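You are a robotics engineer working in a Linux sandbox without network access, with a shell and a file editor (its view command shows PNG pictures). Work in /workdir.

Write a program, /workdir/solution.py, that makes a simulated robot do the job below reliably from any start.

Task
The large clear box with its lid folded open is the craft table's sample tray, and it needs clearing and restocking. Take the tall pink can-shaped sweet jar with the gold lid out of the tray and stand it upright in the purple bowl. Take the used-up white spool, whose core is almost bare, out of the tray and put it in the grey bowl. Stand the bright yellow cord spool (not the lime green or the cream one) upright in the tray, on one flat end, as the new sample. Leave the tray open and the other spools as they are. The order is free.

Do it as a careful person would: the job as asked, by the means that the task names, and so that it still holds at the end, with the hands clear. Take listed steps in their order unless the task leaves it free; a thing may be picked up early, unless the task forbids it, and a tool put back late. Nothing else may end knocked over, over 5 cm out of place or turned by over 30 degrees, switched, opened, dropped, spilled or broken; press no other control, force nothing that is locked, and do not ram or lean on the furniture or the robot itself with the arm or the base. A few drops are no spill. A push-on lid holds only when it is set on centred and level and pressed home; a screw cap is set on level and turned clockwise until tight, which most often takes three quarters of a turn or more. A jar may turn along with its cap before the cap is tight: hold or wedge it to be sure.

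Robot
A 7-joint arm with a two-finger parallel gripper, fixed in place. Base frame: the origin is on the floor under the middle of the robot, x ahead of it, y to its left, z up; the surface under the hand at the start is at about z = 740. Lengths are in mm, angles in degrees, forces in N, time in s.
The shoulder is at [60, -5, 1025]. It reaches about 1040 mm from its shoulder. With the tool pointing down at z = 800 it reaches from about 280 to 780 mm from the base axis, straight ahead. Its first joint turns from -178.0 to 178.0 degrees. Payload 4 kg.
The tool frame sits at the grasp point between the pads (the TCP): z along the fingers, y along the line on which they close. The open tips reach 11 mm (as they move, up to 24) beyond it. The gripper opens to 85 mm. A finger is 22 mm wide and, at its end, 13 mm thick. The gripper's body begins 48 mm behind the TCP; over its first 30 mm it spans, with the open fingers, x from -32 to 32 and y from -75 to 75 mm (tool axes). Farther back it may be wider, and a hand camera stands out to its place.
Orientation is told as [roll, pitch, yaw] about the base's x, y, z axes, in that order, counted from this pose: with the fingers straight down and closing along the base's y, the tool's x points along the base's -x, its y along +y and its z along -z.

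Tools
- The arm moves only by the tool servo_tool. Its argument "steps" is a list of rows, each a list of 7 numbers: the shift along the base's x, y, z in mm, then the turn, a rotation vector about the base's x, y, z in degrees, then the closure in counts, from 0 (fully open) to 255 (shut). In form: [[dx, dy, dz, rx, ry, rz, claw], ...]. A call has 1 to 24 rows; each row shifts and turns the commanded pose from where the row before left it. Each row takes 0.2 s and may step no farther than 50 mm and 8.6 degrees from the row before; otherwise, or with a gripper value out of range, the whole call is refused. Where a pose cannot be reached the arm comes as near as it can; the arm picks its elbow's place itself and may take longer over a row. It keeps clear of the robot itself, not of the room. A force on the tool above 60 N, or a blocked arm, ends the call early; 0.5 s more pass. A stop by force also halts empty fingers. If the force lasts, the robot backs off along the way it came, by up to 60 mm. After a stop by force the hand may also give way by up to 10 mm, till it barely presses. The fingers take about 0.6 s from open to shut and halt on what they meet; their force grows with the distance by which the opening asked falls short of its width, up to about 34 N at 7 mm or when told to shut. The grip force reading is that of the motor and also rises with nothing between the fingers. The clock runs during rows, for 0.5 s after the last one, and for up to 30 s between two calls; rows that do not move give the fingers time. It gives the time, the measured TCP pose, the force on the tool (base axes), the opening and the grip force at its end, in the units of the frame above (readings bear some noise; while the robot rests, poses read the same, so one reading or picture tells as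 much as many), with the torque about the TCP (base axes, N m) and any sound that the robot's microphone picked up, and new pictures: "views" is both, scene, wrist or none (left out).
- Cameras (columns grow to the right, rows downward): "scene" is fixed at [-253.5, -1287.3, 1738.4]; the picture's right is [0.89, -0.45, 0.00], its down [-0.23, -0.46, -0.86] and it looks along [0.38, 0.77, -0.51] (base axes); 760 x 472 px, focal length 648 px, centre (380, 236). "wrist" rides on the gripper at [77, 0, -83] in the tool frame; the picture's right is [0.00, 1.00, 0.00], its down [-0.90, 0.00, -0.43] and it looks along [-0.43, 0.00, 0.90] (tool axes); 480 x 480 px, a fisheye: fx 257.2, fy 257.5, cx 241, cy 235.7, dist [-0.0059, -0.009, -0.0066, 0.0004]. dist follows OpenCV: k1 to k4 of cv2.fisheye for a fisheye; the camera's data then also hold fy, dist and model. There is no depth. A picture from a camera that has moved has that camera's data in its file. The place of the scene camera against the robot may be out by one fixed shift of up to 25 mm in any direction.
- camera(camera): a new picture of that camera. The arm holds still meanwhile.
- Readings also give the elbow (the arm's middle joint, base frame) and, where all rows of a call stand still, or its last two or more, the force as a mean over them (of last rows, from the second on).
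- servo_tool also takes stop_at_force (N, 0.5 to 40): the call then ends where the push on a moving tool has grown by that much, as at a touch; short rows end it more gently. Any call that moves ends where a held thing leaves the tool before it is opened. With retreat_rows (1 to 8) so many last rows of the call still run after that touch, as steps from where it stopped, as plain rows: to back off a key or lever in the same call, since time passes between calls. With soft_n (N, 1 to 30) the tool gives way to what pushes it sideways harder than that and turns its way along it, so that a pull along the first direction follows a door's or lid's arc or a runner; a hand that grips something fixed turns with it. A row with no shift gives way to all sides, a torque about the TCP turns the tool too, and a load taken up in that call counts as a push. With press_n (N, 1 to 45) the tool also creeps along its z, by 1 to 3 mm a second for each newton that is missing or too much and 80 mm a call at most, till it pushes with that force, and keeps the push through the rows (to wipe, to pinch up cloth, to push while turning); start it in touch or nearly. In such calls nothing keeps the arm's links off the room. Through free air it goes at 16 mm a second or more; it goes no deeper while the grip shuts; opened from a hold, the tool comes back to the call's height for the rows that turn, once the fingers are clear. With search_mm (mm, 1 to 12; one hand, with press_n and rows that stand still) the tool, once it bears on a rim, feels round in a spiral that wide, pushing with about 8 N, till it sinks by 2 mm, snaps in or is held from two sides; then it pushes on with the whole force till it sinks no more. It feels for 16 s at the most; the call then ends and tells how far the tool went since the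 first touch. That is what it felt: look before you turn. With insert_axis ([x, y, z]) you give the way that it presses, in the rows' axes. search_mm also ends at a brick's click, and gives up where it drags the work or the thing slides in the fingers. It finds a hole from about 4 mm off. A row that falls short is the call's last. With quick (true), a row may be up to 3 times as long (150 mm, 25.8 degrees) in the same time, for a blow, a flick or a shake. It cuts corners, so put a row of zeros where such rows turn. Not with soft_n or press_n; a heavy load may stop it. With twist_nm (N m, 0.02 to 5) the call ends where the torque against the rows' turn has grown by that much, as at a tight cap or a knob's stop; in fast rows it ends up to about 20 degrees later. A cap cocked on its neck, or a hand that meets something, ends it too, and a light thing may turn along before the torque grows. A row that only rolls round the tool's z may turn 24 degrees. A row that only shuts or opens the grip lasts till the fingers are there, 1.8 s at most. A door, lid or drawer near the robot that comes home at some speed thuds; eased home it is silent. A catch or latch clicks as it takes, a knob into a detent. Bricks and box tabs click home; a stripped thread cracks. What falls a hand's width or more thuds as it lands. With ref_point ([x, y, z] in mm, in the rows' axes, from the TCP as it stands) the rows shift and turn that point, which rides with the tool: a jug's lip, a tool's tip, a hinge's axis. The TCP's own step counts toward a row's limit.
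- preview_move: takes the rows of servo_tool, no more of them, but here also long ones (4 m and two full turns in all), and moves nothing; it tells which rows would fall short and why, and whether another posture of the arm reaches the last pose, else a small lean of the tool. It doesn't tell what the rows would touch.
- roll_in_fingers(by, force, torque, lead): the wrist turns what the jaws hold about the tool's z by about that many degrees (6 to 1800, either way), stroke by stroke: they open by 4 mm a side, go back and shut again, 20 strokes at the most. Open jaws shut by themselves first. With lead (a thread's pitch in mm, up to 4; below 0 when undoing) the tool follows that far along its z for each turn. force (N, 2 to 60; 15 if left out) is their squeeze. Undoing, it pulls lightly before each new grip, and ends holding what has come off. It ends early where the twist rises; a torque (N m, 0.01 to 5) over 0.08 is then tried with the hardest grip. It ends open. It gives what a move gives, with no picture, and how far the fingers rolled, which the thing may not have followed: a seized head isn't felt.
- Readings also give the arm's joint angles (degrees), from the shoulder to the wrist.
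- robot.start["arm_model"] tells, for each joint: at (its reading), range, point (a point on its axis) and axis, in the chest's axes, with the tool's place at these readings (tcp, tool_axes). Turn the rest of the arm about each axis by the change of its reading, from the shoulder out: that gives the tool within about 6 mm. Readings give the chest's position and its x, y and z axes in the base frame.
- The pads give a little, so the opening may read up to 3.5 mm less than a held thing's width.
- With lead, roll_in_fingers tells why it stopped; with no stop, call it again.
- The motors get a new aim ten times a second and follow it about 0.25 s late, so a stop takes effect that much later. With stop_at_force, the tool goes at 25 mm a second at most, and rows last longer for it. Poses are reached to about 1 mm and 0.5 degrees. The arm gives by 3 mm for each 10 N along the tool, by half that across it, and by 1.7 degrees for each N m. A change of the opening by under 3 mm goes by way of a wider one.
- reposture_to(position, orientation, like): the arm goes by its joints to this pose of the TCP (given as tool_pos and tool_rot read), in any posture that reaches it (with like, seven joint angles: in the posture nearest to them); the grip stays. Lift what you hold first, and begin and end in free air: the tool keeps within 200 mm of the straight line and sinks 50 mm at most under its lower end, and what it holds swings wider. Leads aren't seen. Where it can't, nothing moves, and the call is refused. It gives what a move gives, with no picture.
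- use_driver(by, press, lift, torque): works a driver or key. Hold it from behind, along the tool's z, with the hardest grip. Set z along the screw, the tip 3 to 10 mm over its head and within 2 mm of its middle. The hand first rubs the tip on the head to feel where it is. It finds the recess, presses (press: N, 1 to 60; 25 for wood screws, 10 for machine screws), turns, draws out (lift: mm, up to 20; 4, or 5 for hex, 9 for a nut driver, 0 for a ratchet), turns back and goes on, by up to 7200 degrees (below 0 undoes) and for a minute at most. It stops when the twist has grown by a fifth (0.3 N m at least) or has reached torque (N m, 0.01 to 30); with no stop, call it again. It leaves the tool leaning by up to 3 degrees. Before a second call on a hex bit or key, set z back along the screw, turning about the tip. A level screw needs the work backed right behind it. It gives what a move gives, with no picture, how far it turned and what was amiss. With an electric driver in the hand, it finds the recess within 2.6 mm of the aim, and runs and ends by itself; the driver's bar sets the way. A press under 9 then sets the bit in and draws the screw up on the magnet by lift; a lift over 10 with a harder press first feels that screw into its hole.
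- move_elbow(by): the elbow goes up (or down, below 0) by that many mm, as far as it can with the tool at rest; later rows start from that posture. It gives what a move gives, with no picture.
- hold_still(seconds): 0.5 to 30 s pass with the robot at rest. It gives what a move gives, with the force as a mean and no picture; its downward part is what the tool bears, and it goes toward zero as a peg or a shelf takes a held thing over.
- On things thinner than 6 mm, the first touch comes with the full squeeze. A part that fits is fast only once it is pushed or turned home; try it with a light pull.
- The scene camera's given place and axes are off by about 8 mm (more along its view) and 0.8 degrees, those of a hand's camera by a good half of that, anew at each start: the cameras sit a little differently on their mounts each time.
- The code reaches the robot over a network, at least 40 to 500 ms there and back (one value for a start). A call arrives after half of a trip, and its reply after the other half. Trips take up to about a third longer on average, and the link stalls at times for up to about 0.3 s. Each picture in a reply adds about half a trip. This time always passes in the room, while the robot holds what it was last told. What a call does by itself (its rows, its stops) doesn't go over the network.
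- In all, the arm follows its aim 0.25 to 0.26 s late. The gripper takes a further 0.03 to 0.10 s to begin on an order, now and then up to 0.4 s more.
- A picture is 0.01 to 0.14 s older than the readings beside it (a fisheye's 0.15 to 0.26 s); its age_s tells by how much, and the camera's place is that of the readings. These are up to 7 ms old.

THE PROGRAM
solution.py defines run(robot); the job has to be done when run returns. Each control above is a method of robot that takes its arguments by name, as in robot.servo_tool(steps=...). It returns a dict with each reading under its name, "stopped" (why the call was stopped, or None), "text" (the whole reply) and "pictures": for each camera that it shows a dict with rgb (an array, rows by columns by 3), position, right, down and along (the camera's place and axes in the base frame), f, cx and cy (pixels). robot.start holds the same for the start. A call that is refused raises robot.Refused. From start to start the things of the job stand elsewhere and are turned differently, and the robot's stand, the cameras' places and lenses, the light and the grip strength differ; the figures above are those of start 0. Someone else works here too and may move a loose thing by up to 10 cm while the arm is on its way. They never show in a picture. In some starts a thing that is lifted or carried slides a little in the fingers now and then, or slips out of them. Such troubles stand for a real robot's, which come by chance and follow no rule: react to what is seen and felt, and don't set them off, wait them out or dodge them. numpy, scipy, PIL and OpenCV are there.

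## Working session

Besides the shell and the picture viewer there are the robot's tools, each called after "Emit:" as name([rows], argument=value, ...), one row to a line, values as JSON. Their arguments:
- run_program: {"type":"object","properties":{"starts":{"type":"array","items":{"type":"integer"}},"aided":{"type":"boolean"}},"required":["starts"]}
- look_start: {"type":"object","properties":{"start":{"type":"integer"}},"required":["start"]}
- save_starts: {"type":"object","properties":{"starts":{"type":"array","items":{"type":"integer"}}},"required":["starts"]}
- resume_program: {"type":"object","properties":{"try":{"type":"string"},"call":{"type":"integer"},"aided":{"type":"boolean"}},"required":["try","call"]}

Start 0 reads:
time: 0.0
tool_pos: [496.9, -219.8, 1023.4]
tool_rot: [0.0, 0.0, 0.0]
wrist_force: [-0.6, -0.2, 0.0]
ft_torque: [0.0, 0.01, 0.03]
finger_gap: 85.1
finger_force: 0.1
joint angles: [-4.8, 27.9, 36.0, 78.2, -16.3, 79.0, -139.3]
elbow: [260.7, -23.9, 1394.3]
chest position: [-0.0, -0.0, 1024.7]
chest axes: [[1.0, 0.0, 0.0], [0.0, 1.0, 0.0], [0.0, 0.0, 1.0]]
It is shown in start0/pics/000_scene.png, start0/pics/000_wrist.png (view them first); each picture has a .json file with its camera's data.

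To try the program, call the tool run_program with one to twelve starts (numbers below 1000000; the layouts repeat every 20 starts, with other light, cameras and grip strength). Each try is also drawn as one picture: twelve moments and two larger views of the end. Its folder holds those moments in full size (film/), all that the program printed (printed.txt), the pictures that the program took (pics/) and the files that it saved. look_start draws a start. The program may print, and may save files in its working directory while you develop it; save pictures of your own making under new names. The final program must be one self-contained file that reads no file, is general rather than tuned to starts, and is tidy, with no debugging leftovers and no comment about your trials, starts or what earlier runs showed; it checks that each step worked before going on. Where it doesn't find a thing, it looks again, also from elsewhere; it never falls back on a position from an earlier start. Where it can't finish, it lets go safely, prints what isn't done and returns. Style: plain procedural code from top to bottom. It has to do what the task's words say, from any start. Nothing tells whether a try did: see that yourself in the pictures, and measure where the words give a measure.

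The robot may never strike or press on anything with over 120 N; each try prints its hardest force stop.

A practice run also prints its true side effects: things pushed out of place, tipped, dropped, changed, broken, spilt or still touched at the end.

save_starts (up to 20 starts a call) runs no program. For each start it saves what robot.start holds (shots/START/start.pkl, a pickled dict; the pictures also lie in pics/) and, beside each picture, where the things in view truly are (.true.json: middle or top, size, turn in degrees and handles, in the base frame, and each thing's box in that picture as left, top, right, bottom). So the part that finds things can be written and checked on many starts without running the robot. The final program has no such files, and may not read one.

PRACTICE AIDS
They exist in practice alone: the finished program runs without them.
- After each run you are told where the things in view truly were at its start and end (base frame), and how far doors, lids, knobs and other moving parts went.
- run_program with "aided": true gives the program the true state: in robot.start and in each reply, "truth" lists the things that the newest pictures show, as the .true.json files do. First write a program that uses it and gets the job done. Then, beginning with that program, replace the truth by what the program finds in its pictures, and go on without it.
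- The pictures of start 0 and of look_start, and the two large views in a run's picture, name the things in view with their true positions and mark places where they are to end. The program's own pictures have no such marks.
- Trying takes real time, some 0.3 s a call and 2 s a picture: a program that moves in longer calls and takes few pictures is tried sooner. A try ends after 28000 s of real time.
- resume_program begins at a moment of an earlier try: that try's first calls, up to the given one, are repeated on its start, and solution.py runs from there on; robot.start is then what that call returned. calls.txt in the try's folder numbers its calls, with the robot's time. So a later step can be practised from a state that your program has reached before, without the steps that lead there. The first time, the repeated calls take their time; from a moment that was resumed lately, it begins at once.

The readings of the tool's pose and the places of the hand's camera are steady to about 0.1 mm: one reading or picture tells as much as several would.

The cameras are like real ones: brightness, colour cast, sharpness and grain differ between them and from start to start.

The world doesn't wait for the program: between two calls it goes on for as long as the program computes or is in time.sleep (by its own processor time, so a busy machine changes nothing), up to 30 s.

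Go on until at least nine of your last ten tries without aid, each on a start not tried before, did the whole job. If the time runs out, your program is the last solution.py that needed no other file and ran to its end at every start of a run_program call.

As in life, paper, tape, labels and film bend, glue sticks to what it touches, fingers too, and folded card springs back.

```bash
cd /workdir; ls -laR . | head -50; cat start0/pics/*.json; nproc; python3 -V; pip list 2>/dev/null
```

```text
.:
total 16
drwxr-xr-x  4 agent agent 4096 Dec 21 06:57 .
drwxr-xr-x 22 root  root  4096 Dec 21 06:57 ..
drwxr-xr-x  2 agent agent 4096 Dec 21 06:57 pics
drwxr-xr-x  3 agent agent 4096 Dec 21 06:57 start0

./pics:
total 8
drwxr-xr-x 2 agent agent 4096 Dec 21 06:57 .
drwxr-xr-x 4 agent agent 4096 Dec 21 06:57 ..

./start0:
total 12
drwxr-xr-x 3 agent agent 4096 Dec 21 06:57 .
drwxr-xr-x 4 agent agent 4096 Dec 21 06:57 ..
drwxr-xr-x 2 agent agent 4096 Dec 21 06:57 pics

./start0/pics:
total 844
drwxr-xr-x 2 agent agent   4096 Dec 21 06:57 .
drwxr-xr-x 3 agent agent   4096 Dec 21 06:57 ..
-rw-r--r-- 1 agent agent    198 Jan  1  1970 000_scene.json
-rw-r--r-- 1 agent agent 519219 Jan  1  1970 000_scene.png
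-rw-r--r-- 1 agent agent    272 Jan  1  1970 000_wrist.json
-rw-r--r-- 1 agent agent 327483 Jan  1  1970 000_wrist.png
{"position": [-253.5, -1287.3, 1738.4], "right": [0.8938, -0.4484, 0.0], "down": [-0.2305, -0.4593, -0.8578], "along": [0.3847, 0.7668, -0.5139], "f": 648.4, "cx": 380.0, "cy": 236.0, "age_s": 0.06}{"position": [420.1, -219.8, 1107.5], "right": [0.0005, 1.0, 0.0001], "down": [0.9023, -0.0005, 0.4311], "along": [0.4311, -0.0001, -0.9023], "f": 257.2, "cx": 241.0, "cy": 235.7, "fy": 257.5, "dist": [-0.0059, -0.009, -0.0066, 0.0004], "model": "fisheye", "age_s": 0.224}2
Python 3.13.15
```

View /workdir/start0/pics/000_scene.png

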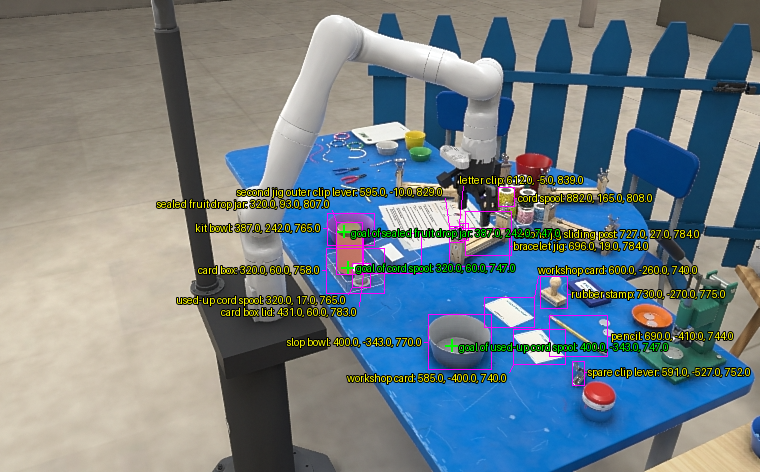

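View /workdir/start0/pics/000_wrist.png

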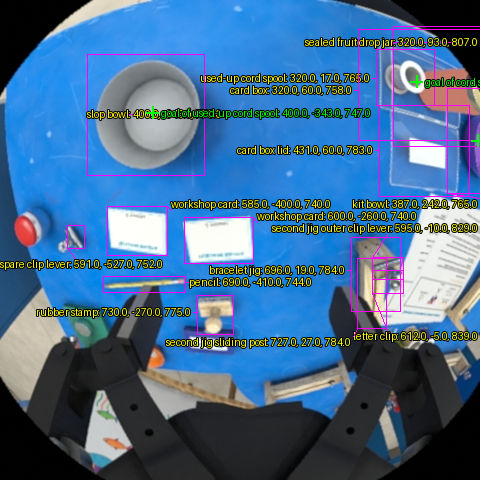

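Emit:
save_starts(starts=[0,1,2,3,4,5,6,7,8,9,10,11,12,13,14,15,16,17,18,19])

```text
shots/0: start.pkl, pics/000_scene.true.json, pics/000_wrist.true.json
shots/1: start.pkl, pics/000_scene.true.json, pics/000_wrist.true.json
shots/2: start.pkl, pics/000_scene.true.json, pics/000_wrist.true.json
shots/3: start.pkl, pics/000_scene.true.json, pics/000_wrist.true.json
shots/4: start.pkl, pics/000_scene.true.json, pics/000_wrist.true.json
shots/5: start.pkl, pics/000_scene.true.json, pics/000_wrist.true.json
shots/6: start.pkl, pics/000_scene.true.json, pics/000_wrist.true.json
shots/7: start.pkl, pics/000_scene.true.json, pics/000_wrist.true.json
shots/8: start.pkl, pics/000_scene.true.json, pics/000_wrist.true.json
shots/9: start.pkl, pics/000_scene.true.json, pics/000_wrist.true.json
shots/10: start.pkl, pics/000_scene.true.json, pics/000_wrist.true.json
shots/11: start.pkl, pics/000_scene.true.json, pics/000_wrist.true.json
shots/12: start.pkl, pics/000_scene.true.json, pics/000_wrist.true.json
shots/13: start.pkl, pics/000_scene.true.json, pics/000_wrist.true.json
shots/14: start.pkl, pics/000_scene.true.json, pics/000_wrist.true.json
shots/15: start.pkl, pics/000_scene.true.json, pics/000_wrist.true.json
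shots/16: start.pkl, pics/000_scene.true.json, pics/000_wrist.true.json
shots/17: start.pkl, pics/000_scene.true.json, pics/000_wrist.true.json
shots/18: start.pkl, pics/000_scene.true.json, pics/000_wrist.true.json
shots/19: start.pkl, pics/000_scene.true.json, pics/000_wrist.true.json
```

```bash
cd /workdir; ls -R shots/0; cat shots/0/pics/000_scene.true.json; echo; cat shots/0/pics/000_wrist.true.json; python3 -c "
import pickle
d=pickle.load(open('shots/0/start.pkl','rb'))
for k,v in d.items():
    if k=='pictures':
        for c,p in v.items(): print(c,{a:(b if a!='rgb' else b.shape) for a,b in p.items()})
    else: print(k,v)
"
```

```text
shots/0:
pics
start.pkl

shots/0/pics:
000_scene.json
000_scene.png
000_scene.true.json
000_wrist.json
000_wrist.png
000_wrist.true.json
{"time_s": 0.0, "things": [{"name": "sealed fruit drop jar", "centre": [320.0, 93.0, 807.0], "size": [70.0, 70.0, 130.0], "yaw": -90.0, "tilt": 0, "foot_top_z": [742.0, 872.0], "box": [336, 222, 362, 274]}, {"name": "kit bowl", "centre": [387.0, 242.0, 765.0], "size": [140.0, 136.0, 51.0], "yaw": -16.0, "tilt": 0, "foot_top_z": [740.0, 791.0], "box": [327, 213, 374, 245]}, {"name": "used-up cord spool", "centre": [320.0, 17.0, 765.0], "size": [49.0, 49.0, 46.0], "yaw": -90.0, "tilt": 0, "foot_top_z": [742.0, 788.0], "box": [352, 263, 370, 287]}, {"name": "slop bowl", "centre": [400.0, -343.0, 770.0], "size": [140.0, 136.0, 61.0], "yaw": 71.0, "tilt": 0, "foot_top_z": [740.0, 801.0], "box": [428, 314, 491, 369]}, {"name": "cord spool", "centre": [882.0, 165.0, 808.0], "size": [49.0, 49.0, 46.0], "yaw": -90.0, "tilt": 0, "foot_top_z": [786.0, 831.0], "box": [498, 187, 514, 206]}, {"name": "card box", "centre": [320.0, 60.0, 758.0], "size": [150.0, 111.0, 36.0], "yaw": -90.0, "tilt": 0, "foot_top_z":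 [740.0, 776.0], "box": [326, 248, 384, 293]}, {"name": "second jig outer clip lever", "centre": [595.0, -10.0, 829.0], "handles": [[593.0, -10.0, 853.0]], "moves": "turns", "axis": [-0.27, 0.96, 0.0], "pivot": [603.0, -7.0, 841.0], "now": -2.0, "shut_open": [-2.0, 24.0], "box": [449, 226, 463, 242]}, {"name": "workshop card", "centre": [600.0, -260.0, 740.0], "size": [105.0, 74.0, 1.0], "yaw": -85.0, "tilt": 0, "foot_top_z": [740.0, 741.0], "box": [484, 297, 534, 327]}, {"name": "letter clip", "centre": [612.0, -5.0, 839.0], "size": [9.0, 45.0, 44.0], "yaw": 15.0, "tilt": 1, "foot_top_z": [817.0, 861.0], "box": [459, 223, 468, 240]}, {"name": "workshop card", "centre": [585.0, -400.0, 740.0], "size": [105.0, 74.0, 1.0], "yaw": -97.0, "tilt": 0, "foot_top_z": [740.0, 741.0], "box": [513, 329, 565, 364]}, {"name": "rubber stamp", "centre": [730.0, -270.0, 775.0], "size": [60.0, 34.0, 70.0], "yaw": -84.0, "tilt": 0, "foot_top_z": [740.0, 810.0], "box": [540, 276, 567, 308]}, {"name": "card box lid", "centre": [431.0, 60.0, 783.0], "handles": [[486.0, 60.0, 794.0]], "moves": "turns", "axis": [0.0, 1.0, 0.0], "pivot": [376.0, 60.0, 776.0], "now": 170.0, "shut_open": [0.0, 170.0], "box": [363, 233, 421, 273]}, {"name": "pencil", "centre": [690.0, -410.0, 744.0], "size": [172.0, 8.0, 8.0], "yaw": -82.0, "tilt": 0, "foot_top_z": [740.0, 748.0], "box": [549, 315, 607, 356]}, {"name": "bracelet jig", "centre": [696.0, 19.0, 784.0], "size": [208.0, 42.0, 88.0], "yaw": 15.0, "tilt": 0, "foot_top_z": [740.0, 827.0], "box": [449, 228, 509, 266]}, {"name": "second jig sliding post", "centre": [727.0, 27.0, 784.0], "handles": [[790.0, 44.0, 800.0]], "moves": "slides", "axis": [0.96, 0.27, 0.0], "now": 0.0, "shut_open": [0.0, 140.0], "box": [465, 211, 511, 255]}, {"name": "spare clip lever",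 "centre": [591.0, -527.0, 752.0], "handles": [[588.0, -520.0, 774.0]], "moves": "turns", "axis": [0.91, 0.42, 0.0], "pivot": [593.0, -532.0, 767.0], "now": -35.0, "shut_open": [-35.0, 24.0], "box": [572, 361, 584, 385]}]}
{"time_s": 0.0, "things": [{"name": "sealed fruit drop jar", "centre": [320.0, 93.0, 807.0], "size": [70.0, 70.0, 130.0], "yaw": -90.0, "tilt": 0, "foot_top_z": [742.0, 872.0], "box": [393, 26, 510, 146]}, {"name": "kit bowl", "centre": [387.0, 242.0, 765.0], "size": [140.0, 136.0, 51.0], "yaw": -16.0, "tilt": 0, "foot_top_z": [740.0, 791.0], "box": [447, 88, 517, 193]}, {"name": "used-up cord spool", "centre": [320.0, 17.0, 765.0], "size": [49.0, 49.0, 46.0], "yaw": -90.0, "tilt": 0, "foot_top_z": [742.0, 788.0], "box": [376, 49, 434, 105]}, {"name": "slop bowl", "centre": [400.0, -343.0, 770.0], "size": [140.0, 136.0, 61.0], "yaw": 71.0, "tilt": 0, "foot_top_z": [740.0, 801.0], "box": [87, 54, 204, 175]}, {"name": "cord spool", "centre": [882.0, 165.0, 808.0], "size": [49.0, 49.0, 46.0], "yaw": -90.0, "tilt": 0, "foot_top_z": [786.0, 831.0]}, {"name": "card box", "centre": [320.0, 60.0, 758.0], "size": [150.0, 111.0, 36.0], "yaw": -90.0, "tilt": 0, "foot_top_z": [740.0, 776.0], "box": [358, 29, 480, 140]}, {"name": "second jig outer clip lever", "centre": [595.0, -10.0, 829.0], "handles": [[593.0, -10.0, 853.0]], "moves": "turns", "axis": [-0.27, 0.96, 0.0], "pivot": [603.0, -7.0, 841.0], "now": -2.0, "shut_open": [-2.0, 24.0], "box": [372, 257, 403, 279]}, {"name": "workshop card", "centre": [600.0, -260.0, 740.0], "size": [105.0, 74.0, 1.0], "yaw": -85.0, "tilt": 0, "foot_top_z": [740.0, 741.0], "box": [184, 217, 253, 263]}, {"name": "letter clip", "centre": [612.0, -5.0, 839.0], "size": [9.0, 45.0, 44.0], "yaw": 15.0, "tilt": 1, "foot_top_z": [817.0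, 861.0], "box": [372, 270, 403, 293]}, {"name": "workshop card", "centre": [585.0, -400.0, 740.0], "size": [105.0, 74.0, 1.0], "yaw": -97.0, "tilt": 0, "foot_top_z": [740.0, 741.0], "box": [107, 206, 167, 255]}, {"name": "rubber stamp", "centre": [730.0, -270.0, 775.0], "size": [60.0, 34.0, 70.0], "yaw": -84.0, "tilt": 0, "foot_top_z": [740.0, 810.0], "box": [197, 295, 233, 334]}, {"name": "card box lid", "centre": [431.0, 60.0, 783.0], "handles": [[486.0, 60.0, 794.0]], "moves": "turns", "axis": [0.0, 1.0, 0.0], "pivot": [376.0, 60.0, 776.0], "now": 170.0, "shut_open": [0.0, 170.0], "box": [379, 105, 469, 196]}, {"name": "pencil", "centre": [690.0, -410.0, 744.0], "size": [172.0, 8.0, 8.0], "yaw": -82.0, "tilt": 0, "foot_top_z": [740.0, 748.0], "box": [103, 276, 185, 292]}, {"name": "bracelet jig", "centre": [696.0, 19.0, 784.0], "size": [208.0, 42.0, 88.0], "yaw": 15.0, "tilt": 0, "foot_top_z": [740.0, 827.0], "box": [351, 237, 400, 311]}, {"name": "second jig sliding post", "centre": [727.0, 27.0, 784.0], "handles": [[790.0, 44.0, 800.0]], "moves": "slides", "axis": [0.96, 0.27, 0.0], "now": 0.0, "shut_open": [0.0, 140.0], "box": [357, 258, 386, 328]}, {"name": "spare clip lever", "centre": [591.0, -527.0, 752.0], "handles": [[588.0, -520.0, 774.0]], "moves": "turns", "axis": [0.91, 0.42, 0.0], "pivot": [593.0, -532.0, 767.0], "now": -35.0, "shut_open": [-35.0, 24.0], "box": [67, 225, 84, 248]}]}stopped None
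text time: 0.0
tool_pos: [496.9, -219.8, 1023.4]
tool_rot: [0.0, 0.0, 0.0]
wrist_force: [-0.6, -0.2, 0.0]
ft_torque: [0.0, 0.01, 0.03]
finger_gap: 85.1
finger_force: 0.1
joint angles: [-4.8, 27.9, 36.0, 78.2, -16.3, 79.0, -139.3]
elbow: [260.7, -23.9, 1394.3]
chest position: [-0.0, -0.0, 1024.7]
chest axes: [[1.0, 0.0, 0.0], [0.0, 1.0, 0.0], [0.0, 0.0, 1.0]]
time 0.0
tool_pos [496.9, -219.8, 1023.4]
tool_rot [0.0, 0.0, 0.0]
wrist_force [-0.6, -0.2, 0.0]
ft_torque [0.0, 0.01, 0.03]
finger_gap 85.1
finger_force 0.1
joint angles [-4.8, 27.9, 36.0, 78.2, -16.3, 79.0, -139.3]
elbow [260.7, -23.9, 1394.3]
chest position [-0.0, -0.0, 1024.7]
chest axes [[1.0, 0.0, 0.0], [0.0, 1.0, 0.0], [0.0, 0.0, 1.0]]
scene {'position': array([ -253.5, -1287.3,  1738.4]), 'right': array([ 0.8938, -0.4484,  0.    ]), 'down': array([-0.2305, -0.4593, -0.8578]), 'along': array([ 0.3847,  0.7668, -0.5139]), 'f': 648.4, 'cx': 380.0, 'cy': 236.0, 'age_s': 0.06, 'rgb': (472, 760, 3)}
wrist {'position': array([ 420.1, -219.8, 1107.5]), 'right': array([5.e-04, 1.e+00, 1.e-04]), 'down': array([ 9.023e-01, -5.000e-04,  4.311e-01]), 'along': array([ 4.311e-01, -1.000e-04, -9.023e-01]), 'f': 257.2, 'cx': 241.0, 'cy': 235.7, 'fy': 257.5, 'dist': array([-0.0059, -0.009 , -0.0066,  0.0004]), 'model': 'fisheye', 'age_s': 0.224, 'rgb': (480, 480, 3)}
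arm_model {'at': [-4.84, 27.94, 36.0, 78.24, -16.3, 78.98, -139.27], 'range': [[-175.0, 175.0], [-126.0, 126.0], [-175.0, 175.0], [2.0, 145.0], [-175.0, 175.0], [-117.0, 117.0], [-175.0, 175.0]], 'point': [[60.0, 0.0, -128.4], [59.5, -5.4, 0.0], [157.2, -20.0, 185.9], [259.2, -23.5, 370.0], [417.9, -152.1, 328.4], [496.8, -219.8, 308.2], [497.0, -219.7, 140.7]], 'axis': [[0.0, 0.0, 1.0], [0.0843, 0.9964, 0.0], [-0.4669, 0.0395, -0.8835], [0.5857, 0.7623, -0.2754], [-0.7438, 0.6405, 0.191], [0.6526, 0.7577, 0.0001], [-0.0002, 0.0, 1.0]], 'slides': [False, False, False, False, False, False, False], 'tcp': [497.0, -219.7, -1.3], 'tool_axes': [[-1.0, 0.0001, -0.0002], [0.0001, 1.0, 0.0], [0.0002, 0.0, -1.0]]}
```

```bash
cd /workdir; python3 -c "
import pickle,json,numpy as np,cv2
for s in range(20):
    d=pickle.load(open(f'shots/{s}/start.pkl','rb'))
    print('---',s,d['tool_pos'],d['tool_rot'],d['chest position'],d['pictures']['scene']['position'],d['pictures']['scene']['along'],d['pictures']['scene']['f'],d['pictures']['scene']['rgb'].shape,d['pictures']['wrist']['f'], d['arm_model']['point'][0])
    T={}
    for c in ['scene','wrist']:
        for t in json.load(open(f'shots/{s}/pics/000_{c}.true.json'))['things']:
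            T[(t['name'],tuple(t['centre']))]=t
    for (n,c),t in sorted(T.items()):
        if any(k in n for k in ['jar','bowl','spool','box']):
            print('  ',n,c,t.get('size'),t.get('yaw'),t.get('foot_top_z'),t.get('pivot',''),t.get('now',''))
ims=[cv2.cvtColor(pickle.load(open(f'shots/{s}/start.pkl','rb'))['pictures']['scene']['rgb'],cv2.COLOR_RGB2BGR) for s in range(20)]
import os
os.makedirs('v',exist_ok=True)
for k in range(5):
    cv2.imwrite(f'v/sc{k}.png',np.vstack([np.hstack(ims[4*k:4*k+2]),np.hstack(ims[4*k+2:4*k+4])]))
"
```

```text
--- 0 [496.9, -219.8, 1023.4] [0.0, 0.0, 0.0] [-0.0, -0.0, 1024.7] [ -253.5 -1287.3  1738.4] [ 0.3847  0.7668 -0.5139] 648.4 (472, 760, 3) 257.2 [60.0, 0.0, -128.4]
   card box (320.0, 60.0, 758.0) [150.0, 111.0, 36.0] -90.0 [740.0, 776.0]  
   card box lid (431.0, 60.0, 783.0) None None None [376.0, 60.0, 776.0] 170.0
   cord spool (882.0, 165.0, 808.0) [49.0, 49.0, 46.0] -90.0 [786.0, 831.0]  
   kit bowl (387.0, 242.0, 765.0) [140.0, 136.0, 51.0] -16.0 [740.0, 791.0]  
   sealed fruit drop jar (320.0, 93.0, 807.0) [70.0, 70.0, 130.0] -90.0 [742.0, 872.0]  
   slop bowl (400.0, -343.0, 770.0) [140.0, 136.0, 61.0] 71.0 [740.0, 801.0]  
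   used-up cord spool (320.0, 17.0, 765.0) [49.0, 49.0, 46.0] -90.0 [742.0, 788.0]  
--- 1 [457.4, -293.6, 1042.7] [0.0, 0.0, 0.0] [0.0, 0.1, 1024.8] [ 244.6 -627.6 1583.4] [ 0.2328  0.5559 -0.798 ] 648.4 (472, 760, 3) 257.2 [60.0, 0.0, -128.4]
   card box (320.0, 10.0, 758.0) [150.0, 111.0, 36.0] -90.0 [740.0, 776.0]  
   card box lid (431.0, 10.0, 783.0) None None None [376.0, 10.0, 776.0] 170.0
   cord spool (882.0, 115.0, 808.0) [49.0, 49.0, 46.0] -90.0 [786.0, 831.0]  
   kit bowl (375.0, 335.0, 765.0) [140.0, 136.0, 51.0] 80.0 [740.0, 791.0]  
   sealed fruit drop jar (320.0, 43.0, 807.0) [70.0, 70.0, 130.0] -90.0 [742.0, 872.0]  
   slop bowl (455.0, -350.0, 770.0) [140.0, 136.0, 61.0] 96.0 [740.0, 801.0]  
   used-up cord spool (320.0, -33.0, 765.0) [49.0, 49.0, 46.0] -90.0 [742.0, 788.0]  
--- 2 [280.9, 250.3, 1113.9] [0.0, 0.0, 0.0] [-0.3, 0.0, 1024.8] [ 235.3 -452.  1765.7] [ 0.158   0.5012 -0.8508] 449.8 (472, 760, 3) 257.2 [60.0, 0.0, -128.4]
   card box (320.0, 60.0, 758.0) [150.0, 111.0, 36.0] -90.0 [740.0, 776.0]  
   card box lid (432.0, 60.0, 783.0) None None None [376.0, 60.0, 776.0] 170.0
   cord spool (882.0, 165.0, 808.0) [49.0, 49.0, 46.0] -90.0 [786.0, 831.0]  
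   kit bowl (393.0, 454.0, 765.0) [140.0, 136.0, 51.0] -16.0 [740.0, 791.0]  
   sealed fruit drop jar (320.0, 93.0, 807.0) [70.0, 70.0, 130.0] -90.0 [742.0, 872.0]  
   slop bowl (271.0, -229.0, 770.0) [140.0, 136.0, 61.0] -87.0 [740.0, 801.0]  
   used-up cord spool (320.0, 17.0, 765.0) [49.0, 49.0, 46.0] -90.0 [742.0, 788.0]  
--- 3 [438.5, -138.9, 1077.8] [0.0, 0.0, 0.0] [-0.2, -0.1, 1024.7] [ 853.5 -396.1 1805.2] [-0.4719  0.3702 -0.8002] 528.9 (472, 760, 3) 257.2 [60.0, 0.0, -128.4]
   card box (320.0, 60.0, 758.0) [150.0, 111.0, 36.0] -90.0 [740.0, 776.0]  
   card box lid (432.0, 60.0, 783.0) None None None [376.0, 60.0, 776.0] 170.0
   cord spool (882.0, 165.0, 808.0) [49.0, 49.0, 46.0] -90.0 [786.0, 831.0]  
   kit bowl (395.0, 560.0, 765.0) [140.0, 136.0, 51.0] -107.0 [740.0, 791.0]  
   sealed fruit drop jar (320.0, 93.0, 807.0) [70.0, 70.0, 130.0] -90.0 [742.0, 872.0]  
   slop bowl (331.0, -315.0, 770.0) [140.0, 136.0, 61.0] 100.0 [740.0, 801.0]  
   used-up cord spool (320.0, 17.0, 765.0) [49.0, 49.0, 46.0] -90.0 [742.0, 788.0]  
--- 4 [497.4, -132.9, 1036.8] [0.0, -0.1, 0.0] [0.1, 0.0, 1024.8] [1082.5  -79.2 1593.5] [-0.6259  0.0929 -0.7743] 441.1 (472, 760, 3) 257.2 [60.0, 0.0, -128.4]
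   card box (320.0, 60.0, 758.0) [150.0, 111.0, 36.0] -90.0 [740.0, 776.0]  
   card box lid (432.0, 60.0, 783.0) None None None [376.0, 60.0, 776.0] 170.0
   cord spool (882.0, 165.0, 808.0) [49.0, 49.0, 46.0] -90.0 [786.0, 831.0]  
   kit bowl (357.0, 293.0, 765.0) [140.0, 136.0, 51.0] 173.0 [740.0, 791.0]  
   sealed fruit drop jar (320.0, 93.0, 807.0) [70.0, 70.0, 130.0] -90.0 [742.0, 872.0]  
   slop bowl (378.0, -194.0, 770.0) [140.0, 136.0, 61.0] 45.0 [740.0, 801.0]  
   used-up cord spool (320.0, 17.0, 765.0) [49.0, 49.0, 46.0] -90.0 [742.0, 788.0]  
--- 5 [468.0, -171.4, 1036.3] [0.0, -0.1, 0.0] [-0.1, 0.1, 1024.7] [1192.5  144.5 1504.2] [-0.7152 -0.0319 -0.6981] 473.1 (472, 760, 3) 257.2 [60.0, 0.0, -128.4]
   card box (320.0, 60.0, 758.0) [150.0, 111.0, 36.0] -90.0 [740.0, 776.0]  
   card box lid (432.0, 60.0, 783.0) None None None [376.0, 60.0, 776.0] 170.0
   cord spool (882.0, 165.0, 808.0) [49.0, 49.0, 46.0] -90.0 [786.0, 831.0]  
   kit bowl (389.0, 385.0, 765.0) [140.0, 136.0, 51.0] -163.0 [740.0, 791.0]  
   sealed fruit drop jar (320.0, 93.0, 807.0) [70.0, 70.0, 130.0] -90.0 [742.0, 872.0]  
   slop bowl (397.0, -132.0, 770.0) [140.0, 136.0, 61.0] -100.0 [740.0, 801.0]  
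   used-up cord spool (320.0, 17.0, 765.0) [49.0, 49.0, 46.0] -90.0 [742.0, 788.0]  
--- 6 [344.4, -304.6, 1029.5] [0.0, 0.0, 0.0] [0.2, -0.2, 1024.9] [1161.8  203.1 1518.6] [-0.6984 -0.1724 -0.6946] 441.7 (472, 760, 3) 257.2 [60.0, 0.0, -128.4]
   card box (320.0, 10.0, 758.0) [150.0, 111.0, 36.0] -90.0 [740.0, 776.0]  
   card box lid (431.0, 10.0, 783.0) None None None [376.0, 10.0, 776.0] 170.0
   cord spool (882.0, 115.0, 808.0) [49.0, 49.0, 46.0] -90.0 [786.0, 831.0]  
   kit bowl (271.0, 233.0, 765.0) [140.0, 136.0, 51.0] 102.0 [740.0, 791.0]  
   sealed fruit drop jar (320.0, 43.0, 807.0) [70.0, 70.0, 130.0] -90.0 [742.0, 872.0]  
   slop bowl (299.0, -223.0, 770.0) [140.0, 136.0, 61.0] -16.0 [740.0, 801.0]  
   used-up cord spool (320.0, -33.0, 765.0) [49.0, 49.0, 46.0] -90.0 [742.0, 788.0]  
--- 7 [498.6, 145.8, 1115.1] [0.1, -0.1, -0.1] [-0.1, -0.1, 1024.8] [ 351.7 -528.5 1661.1] [ 0.1132  0.6011 -0.7911] 428.7 (472, 760, 3) 257.2 [60.0, 0.0, -128.4]
   card box (320.0, 60.0, 758.0) [150.0, 111.0, 36.0] -90.0 [740.0, 776.0]  
   card box lid (432.0, 60.0, 783.0) None None None [376.0, 60.0, 776.0] 170.0
   cord spool (882.0, 165.0, 808.0) [49.0, 49.0, 46.0] -90.0 [786.0, 831.0]  
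   kit bowl (389.0, 486.0, 765.0) [140.0, 136.0, 51.0] 129.0 [740.0, 791.0]  
   sealed fruit drop jar (320.0, 93.0, 807.0) [70.0, 70.0, 130.0] -90.0 [742.0, 872.0]  
   slop bowl (414.0, -269.0, 770.0) [140.0, 136.0, 61.0] 77.0 [740.0, 801.0]  
   used-up cord spool (320.0, 17.0, 765.0) [49.0, 49.0, 46.0] -90.0 [742.0, 788.0]  
--- 8 [356.2, 290.9, 1107.2] [0.0, 0.0, 0.0] [-0.1, 0.1, 1024.9] [ 887.1 -374.4 1650.4] [-0.4929  0.4334 -0.7544] 486.6 (472, 760, 3) 257.2 [60.0, 0.0, -128.4]
   card box (320.0, 60.0, 758.0) [150.0, 111.0, 36.0] -90.0 [740.0, 776.0]  
   card box lid (432.0, 60.0, 783.0) None None None [376.0, 60.0, 776.0] 170.0
   cord spool (882.0, 165.0, 808.0) [49.0, 49.0, 46.0] -90.0 [786.0, 831.0]  
   kit bowl (324.0, 434.0, 765.0) [140.0, 136.0, 51.0] 22.0 [740.0, 791.0]  
   sealed fruit drop jar (320.0, 93.0, 807.0) [70.0, 70.0, 130.0] -90.0 [742.0, 872.0]  
   slop bowl (439.0, -234.0, 770.0) [140.0, 136.0, 61.0] -35.0 [740.0, 801.0]  
   used-up cord spool (320.0, 17.0, 765.0) [49.0, 49.0, 46.0] -90.0 [742.0, 788.0]  
--- 9 [495.6, -223.0, 1028.0] [0.0, 0.0, 0.0] [-0.1, 0.0, 1024.7] [ 893.2 -497.  1675.8] [-0.5099  0.4944 -0.704 ] 601.8 (472, 760, 3) 257.2 [60.0, 0.0, -128.4]
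   card box (320.0, 60.0, 758.0) [150.0, 111.0, 36.0] -90.0 [740.0, 776.0]  
   card box lid (432.0, 60.0, 783.0) None None None [376.0, 60.0, 776.0] 170.0
   cord spool (882.0, 165.0, 808.0) [49.0, 49.0, 46.0] -90.0 [786.0, 831.0]  
   kit bowl (264.0, 307.0, 765.0) [140.0, 136.0, 51.0] 18.0 [740.0, 791.0]  
   sealed fruit drop jar (320.0, 93.0, 807.0) [70.0, 70.0, 130.0] -90.0 [742.0, 872.0]  
   slop bowl (259.0, -287.0, 770.0) [140.0, 136.0, 61.0] -102.0 [740.0, 801.0]  
   used-up cord spool (320.0, 17.0, 765.0) [49.0, 49.0, 46.0] -90.0 [742.0, 788.0]  
--- 10 [403.0, 221.7, 1085.4] [0.0, 0.0, 0.0] [-0.1, -0.0, 1024.9] [1230.    51.1 1387. ] [-0.7888 -0.0018 -0.6146] 497.3 (472, 760, 3) 257.2 [60.0, 0.0, -128.4]
   card box (320.0, 110.0, 758.0) [150.0, 111.0, 36.0] -90.0 [740.0, 776.0]  
   card box lid (432.0, 110.0, 783.0) None None None [376.0, 110.0, 776.0] 170.0
   cord spool (882.0, 215.0, 808.0) [49.0, 49.0, 46.0] -90.0 [786.0, 831.0]  
   kit bowl (387.0, 332.0, 765.0) [140.0, 136.0, 51.0] 177.0 [740.0, 791.0]  
   sealed fruit drop jar (320.0, 143.0, 807.0) [70.0, 70.0, 130.0] -90.0 [742.0, 872.0]  
   slop bowl (441.0, -161.0, 770.0) [140.0, 136.0, 61.0] 45.0 [740.0, 801.0]  
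   used-up cord spool (320.0, 67.0, 765.0) [49.0, 49.0, 46.0] -90.0 [742.0, 788.0]  
--- 11 [448.4, 146.7, 1079.5] [0.1, -0.1, 0.0] [-0.1, -0.1, 1024.9] [1065.3 -376.1 1654.6] [-0.6295  0.3131 -0.7111] 530.1 (472, 760, 3) 257.2 [60.0, 0.0, -128.4]
   card box (320.0, 60.0, 758.0) [150.0, 111.0, 36.0] -90.0 [740.0, 776.0]  
   card box lid (432.0, 60.0, 783.0) None None None [376.0, 60.0, 776.0] 170.0
   cord spool (882.0, 165.0, 808.0) [49.0, 49.0, 46.0] -90.0 [786.0, 831.0]  
   kit bowl (298.0, 319.0, 765.0) [140.0, 136.0, 51.0] 111.0 [740.0, 791.0]  
   sealed fruit drop jar (320.0, 93.0, 807.0) [70.0, 70.0, 130.0] -90.0 [742.0, 872.0]  
   slop bowl (437.0, -402.0, 770.0) [140.0, 136.0, 61.0] 133.0 [740.0, 801.0]  
   used-up cord spool (320.0, 17.0, 765.0) [49.0, 49.0, 46.0] -90.0 [742.0, 788.0]  
--- 12 [437.8, 321.9, 1064.6] [0.0, 0.0, 0.0] [-0.0, -0.1, 1024.7] [1274.5  177.3 1944.8] [-0.6022 -0.0781 -0.7945] 564.6 (472, 760, 3) 257.2 [60.0, 0.0, -128.4]
   card box (320.0, 60.0, 758.0) [150.0, 111.0, 36.0] -90.0 [740.0, 776.0]  
   card box lid (432.0, 60.0, 783.0) None None None [376.0, 60.0, 776.0] 170.0
   cord spool (882.0, 165.0, 808.0) [49.0, 49.0, 46.0] -90.0 [786.0, 831.0]  
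   kit bowl (287.0, 261.0, 765.0) [140.0, 136.0, 51.0] 72.0 [740.0, 791.0]  
   sealed fruit drop jar (320.0, 93.0, 807.0) [70.0, 70.0, 130.0] -90.0 [742.0, 872.0]  
   slop bowl (266.0, -166.0, 770.0) [140.0, 136.0, 61.0] 114.0 [740.0, 801.0]  
   used-up cord spool (320.0, 17.0, 765.0) [49.0, 49.0, 46.0] -90.0 [742.0, 788.0]  
--- 13 [460.2, -136.9, 1064.8] [0.0, 0.0, 0.0] [0.1, 0.1, 1024.9] [ -117.9 -1058.2  1659. ] [ 0.3349  0.7468 -0.5746] 648.4 (472, 760, 3) 257.2 [60.0, 0.0, -128.4]
   card box (320.0, 10.0, 758.0) [150.0, 111.0, 36.0] -90.0 [740.0, 776.0]  
   card box lid (431.0, 10.0, 783.0) None None None [376.0, 10.0, 776.0] 170.0
   cord spool (882.0, 115.0, 808.0) [49.0, 49.0, 46.0] -90.0 [786.0, 831.0]  
   kit bowl (264.0, 248.0, 765.0) [140.0, 136.0, 51.0] -12.0 [740.0, 791.0]  
   sealed fruit drop jar (320.0, 43.0, 807.0) [70.0, 70.0, 130.0] -90.0 [742.0, 872.0]  
   slop bowl (431.0, -415.0, 770.0) [140.0, 136.0, 61.0] -12.0 [740.0, 801.0]  
   used-up cord spool (320.0, -33.0, 765.0) [49.0, 49.0, 46.0] -90.0 [742.0, 788.0]  
--- 14 [316.4, 333.5, 1072.4] [0.0, 0.0, 0.0] [-0.2, -0.0, 1024.8] [ 599.3 -694.7 1392.4] [-0.1905  0.81   -0.5546] 540.7 (472, 760, 3) 257.2 [60.0, 0.0, -128.4]
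   card box (320.0, 60.0, 758.0) [150.0, 111.0, 36.0] -90.0 [740.0, 776.0]  
   card box lid (431.0, 60.0, 783.0) None None None [376.0, 60.0, 776.0] 170.0
   cord spool (882.0, 165.0, 808.0) [49.0, 49.0, 46.0] -90.0 [786.0, 831.0]  
   kit bowl (382.0, 342.0, 765.0) [140.0, 136.0, 51.0] 125.0 [740.0, 791.0]  
   sealed fruit drop jar (320.0, 93.0, 807.0) [70.0, 70.0, 130.0] -90.0 [742.0, 872.0]  
   slop bowl (388.0, -185.0, 770.0) [140.0, 136.0, 61.0] 152.0 [740.0, 801.0]  
   used-up cord spool (320.0, 17.0, 765.0) [49.0, 49.0, 46.0] -90.0 [742.0, 788.0]  
--- 15 [503.0, -60.0, 1017.2] [0.0, -0.1, 0.0] [-0.0, 0.0, 1024.8] [1274.6  -84.4 1469.4] [-0.7811  0.0673 -0.6208] 530.8 (472, 760, 3) 257.2 [60.0, 0.0, -128.4]
   card box (320.0, 60.0, 758.0) [150.0, 111.0, 36.0] -90.0 [740.0, 776.0]  
   card box lid (432.0, 60.0, 783.0) None None None [376.0, 60.0, 776.0] 170.0
   cord spool (882.0, 165.0, 808.0) [49.0, 49.0, 46.0] -90.0 [786.0, 831.0]  
   kit bowl (397.0, 266.0, 765.0) [140.0, 136.0, 51.0] -107.0 [740.0, 791.0]  
   sealed fruit drop jar (320.0, 93.0, 807.0) [70.0, 70.0, 130.0] -90.0 [742.0, 872.0]  
   slop bowl (323.0, -275.0, 770.0) [140.0, 136.0, 61.0] 96.0 [740.0, 801.0]  
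   used-up cord spool (320.0, 17.0, 765.0) [49.0, 49.0, 46.0] -90.0 [742.0, 788.0]  
--- 16 [459.7, 13.6, 1040.9] [0.0, 0.0, -0.1] [-0.0, -0.0, 1024.9] [1176.6  280.9 1550.4] [-0.68   -0.1792 -0.711 ] 484.1 (472, 760, 3) 257.2 [60.0, 0.0, -128.4]
   card box (320.0, 60.0, 758.0) [150.0, 111.0, 36.0] -90.0 [740.0, 776.0]  
   card box lid (432.0, 60.0, 783.0) None None None [376.0, 60.0, 776.0] 170.0
   cord spool (882.0, 165.0, 808.0) [49.0, 49.0, 46.0] -90.0 [786.0, 831.0]  
   kit bowl (321.0, 326.0, 765.0) [140.0, 136.0, 51.0] 177.0 [740.0, 791.0]  
   sealed fruit drop jar (320.0, 93.0, 807.0) [70.0, 70.0, 130.0] -90.0 [742.0, 872.0]  
   slop bowl (298.0, -195.0, 770.0) [140.0, 136.0, 61.0] 45.0 [740.0, 801.0]  
   used-up cord spool (320.0, 17.0, 765.0) [49.0, 49.0, 46.0] -90.0 [742.0, 788.0]  
--- 17 [495.8, -223.1, 1038.0] [0.0, 0.0, 0.0] [0.1, -0.1, 1024.9] [ 417.9 -791.1 1391.4] [-0.058   0.8584 -0.5097] 603.3 (472, 760, 3) 257.2 [60.0, 0.0, -128.4]
   card box (320.0, 60.0, 758.0) [150.0, 111.0, 36.0] -90.0 [740.0, 776.0]  
   card box lid (432.0, 60.0, 783.0) None None None [376.0, 60.0, 776.0] 170.0
   cord spool (882.0, 165.0, 808.0) [49.0, 49.0, 46.0] -90.0 [786.0, 831.0]  
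   kit bowl (267.0, 228.0, 765.0) [140.0, 136.0, 51.0] -98.0 [740.0, 791.0]  
   sealed fruit drop jar (320.0, 93.0, 807.0) [70.0, 70.0, 130.0] -90.0 [742.0, 872.0]  
   slop bowl (264.0, -162.0, 770.0) [140.0, 136.0, 61.0] -163.0 [740.0, 801.0]  
   used-up cord spool (320.0, 17.0, 765.0) [49.0, 49.0, 46.0] -90.0 [742.0, 788.0]  
--- 18 [455.6, 61.8, 1104.8] [0.0, 0.0, 0.0] [0.1, -0.1, 1024.9] [ 838.5 -478.4 1659.7] [-0.418   0.4606 -0.783 ] 478.0 (472, 760, 3) 257.2 [60.0, 0.0, -128.4]
   card box (320.0, 60.0, 758.0) [150.0, 111.0, 36.0] -90.0 [740.0, 776.0]  
   card box lid (432.0, 60.0, 783.0) None None None [376.0, 60.0, 776.0] 170.0
   cord spool (882.0, 165.0, 808.0) [49.0, 49.0, 46.0] -90.0 [786.0, 831.0]  
   kit bowl (346.0, 261.0, 765.0) [140.0, 136.0, 51.0] 32.0 [740.0, 791.0]  
   sealed fruit drop jar (320.0, 93.0, 807.0) [70.0, 70.0, 130.0] -90.0 [742.0, 872.0]  
   slop bowl (439.0, -339.0, 770.0) [140.0, 136.0, 61.0] 108.0 [740.0, 801.0]  
   used-up cord spool (320.0, 17.0, 765.0) [49.0, 49.0, 46.0] -90.0 [742.0, 788.0]  
--- 19 [341.4, -308.2, 1060.1] [0.0, 0.0, 0.0] [-0.1, 0.1, 1024.8] [ 675.8 -675.9 1703.9] [-0.303   0.5625 -0.7693] 505.4 (472, 760, 3) 257.2 [60.0, 0.0, -128.4]
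   card box (320.0, 10.0, 758.0) [150.0, 111.0, 36.0] -90.0 [740.0, 776.0]  
   card box lid (431.0, 10.0, 783.0) None None None [376.0, 10.0, 776.0] 170.0
   cord spool (882.0, 115.0, 808.0) [49.0, 49.0, 46.0] -90.0 [786.0, 831.0]  
   kit bowl (393.0, 301.0, 765.0) [140.0, 136.0, 51.0] 151.0 [740.0, 791.0]  
   sealed fruit drop jar (320.0, 43.0, 807.0) [70.0, 70.0, 130.0] -90.0 [742.0, 872.0]  
   slop bowl (272.0, -416.0, 770.0) [140.0, 136.0, 61.0] 15.0 [740.0, 801.0]  
   used-up cord spool (320.0, -33.0, 765.0) [49.0, 49.0, 46.0] -90.0 [742.0, 788.0]  
```

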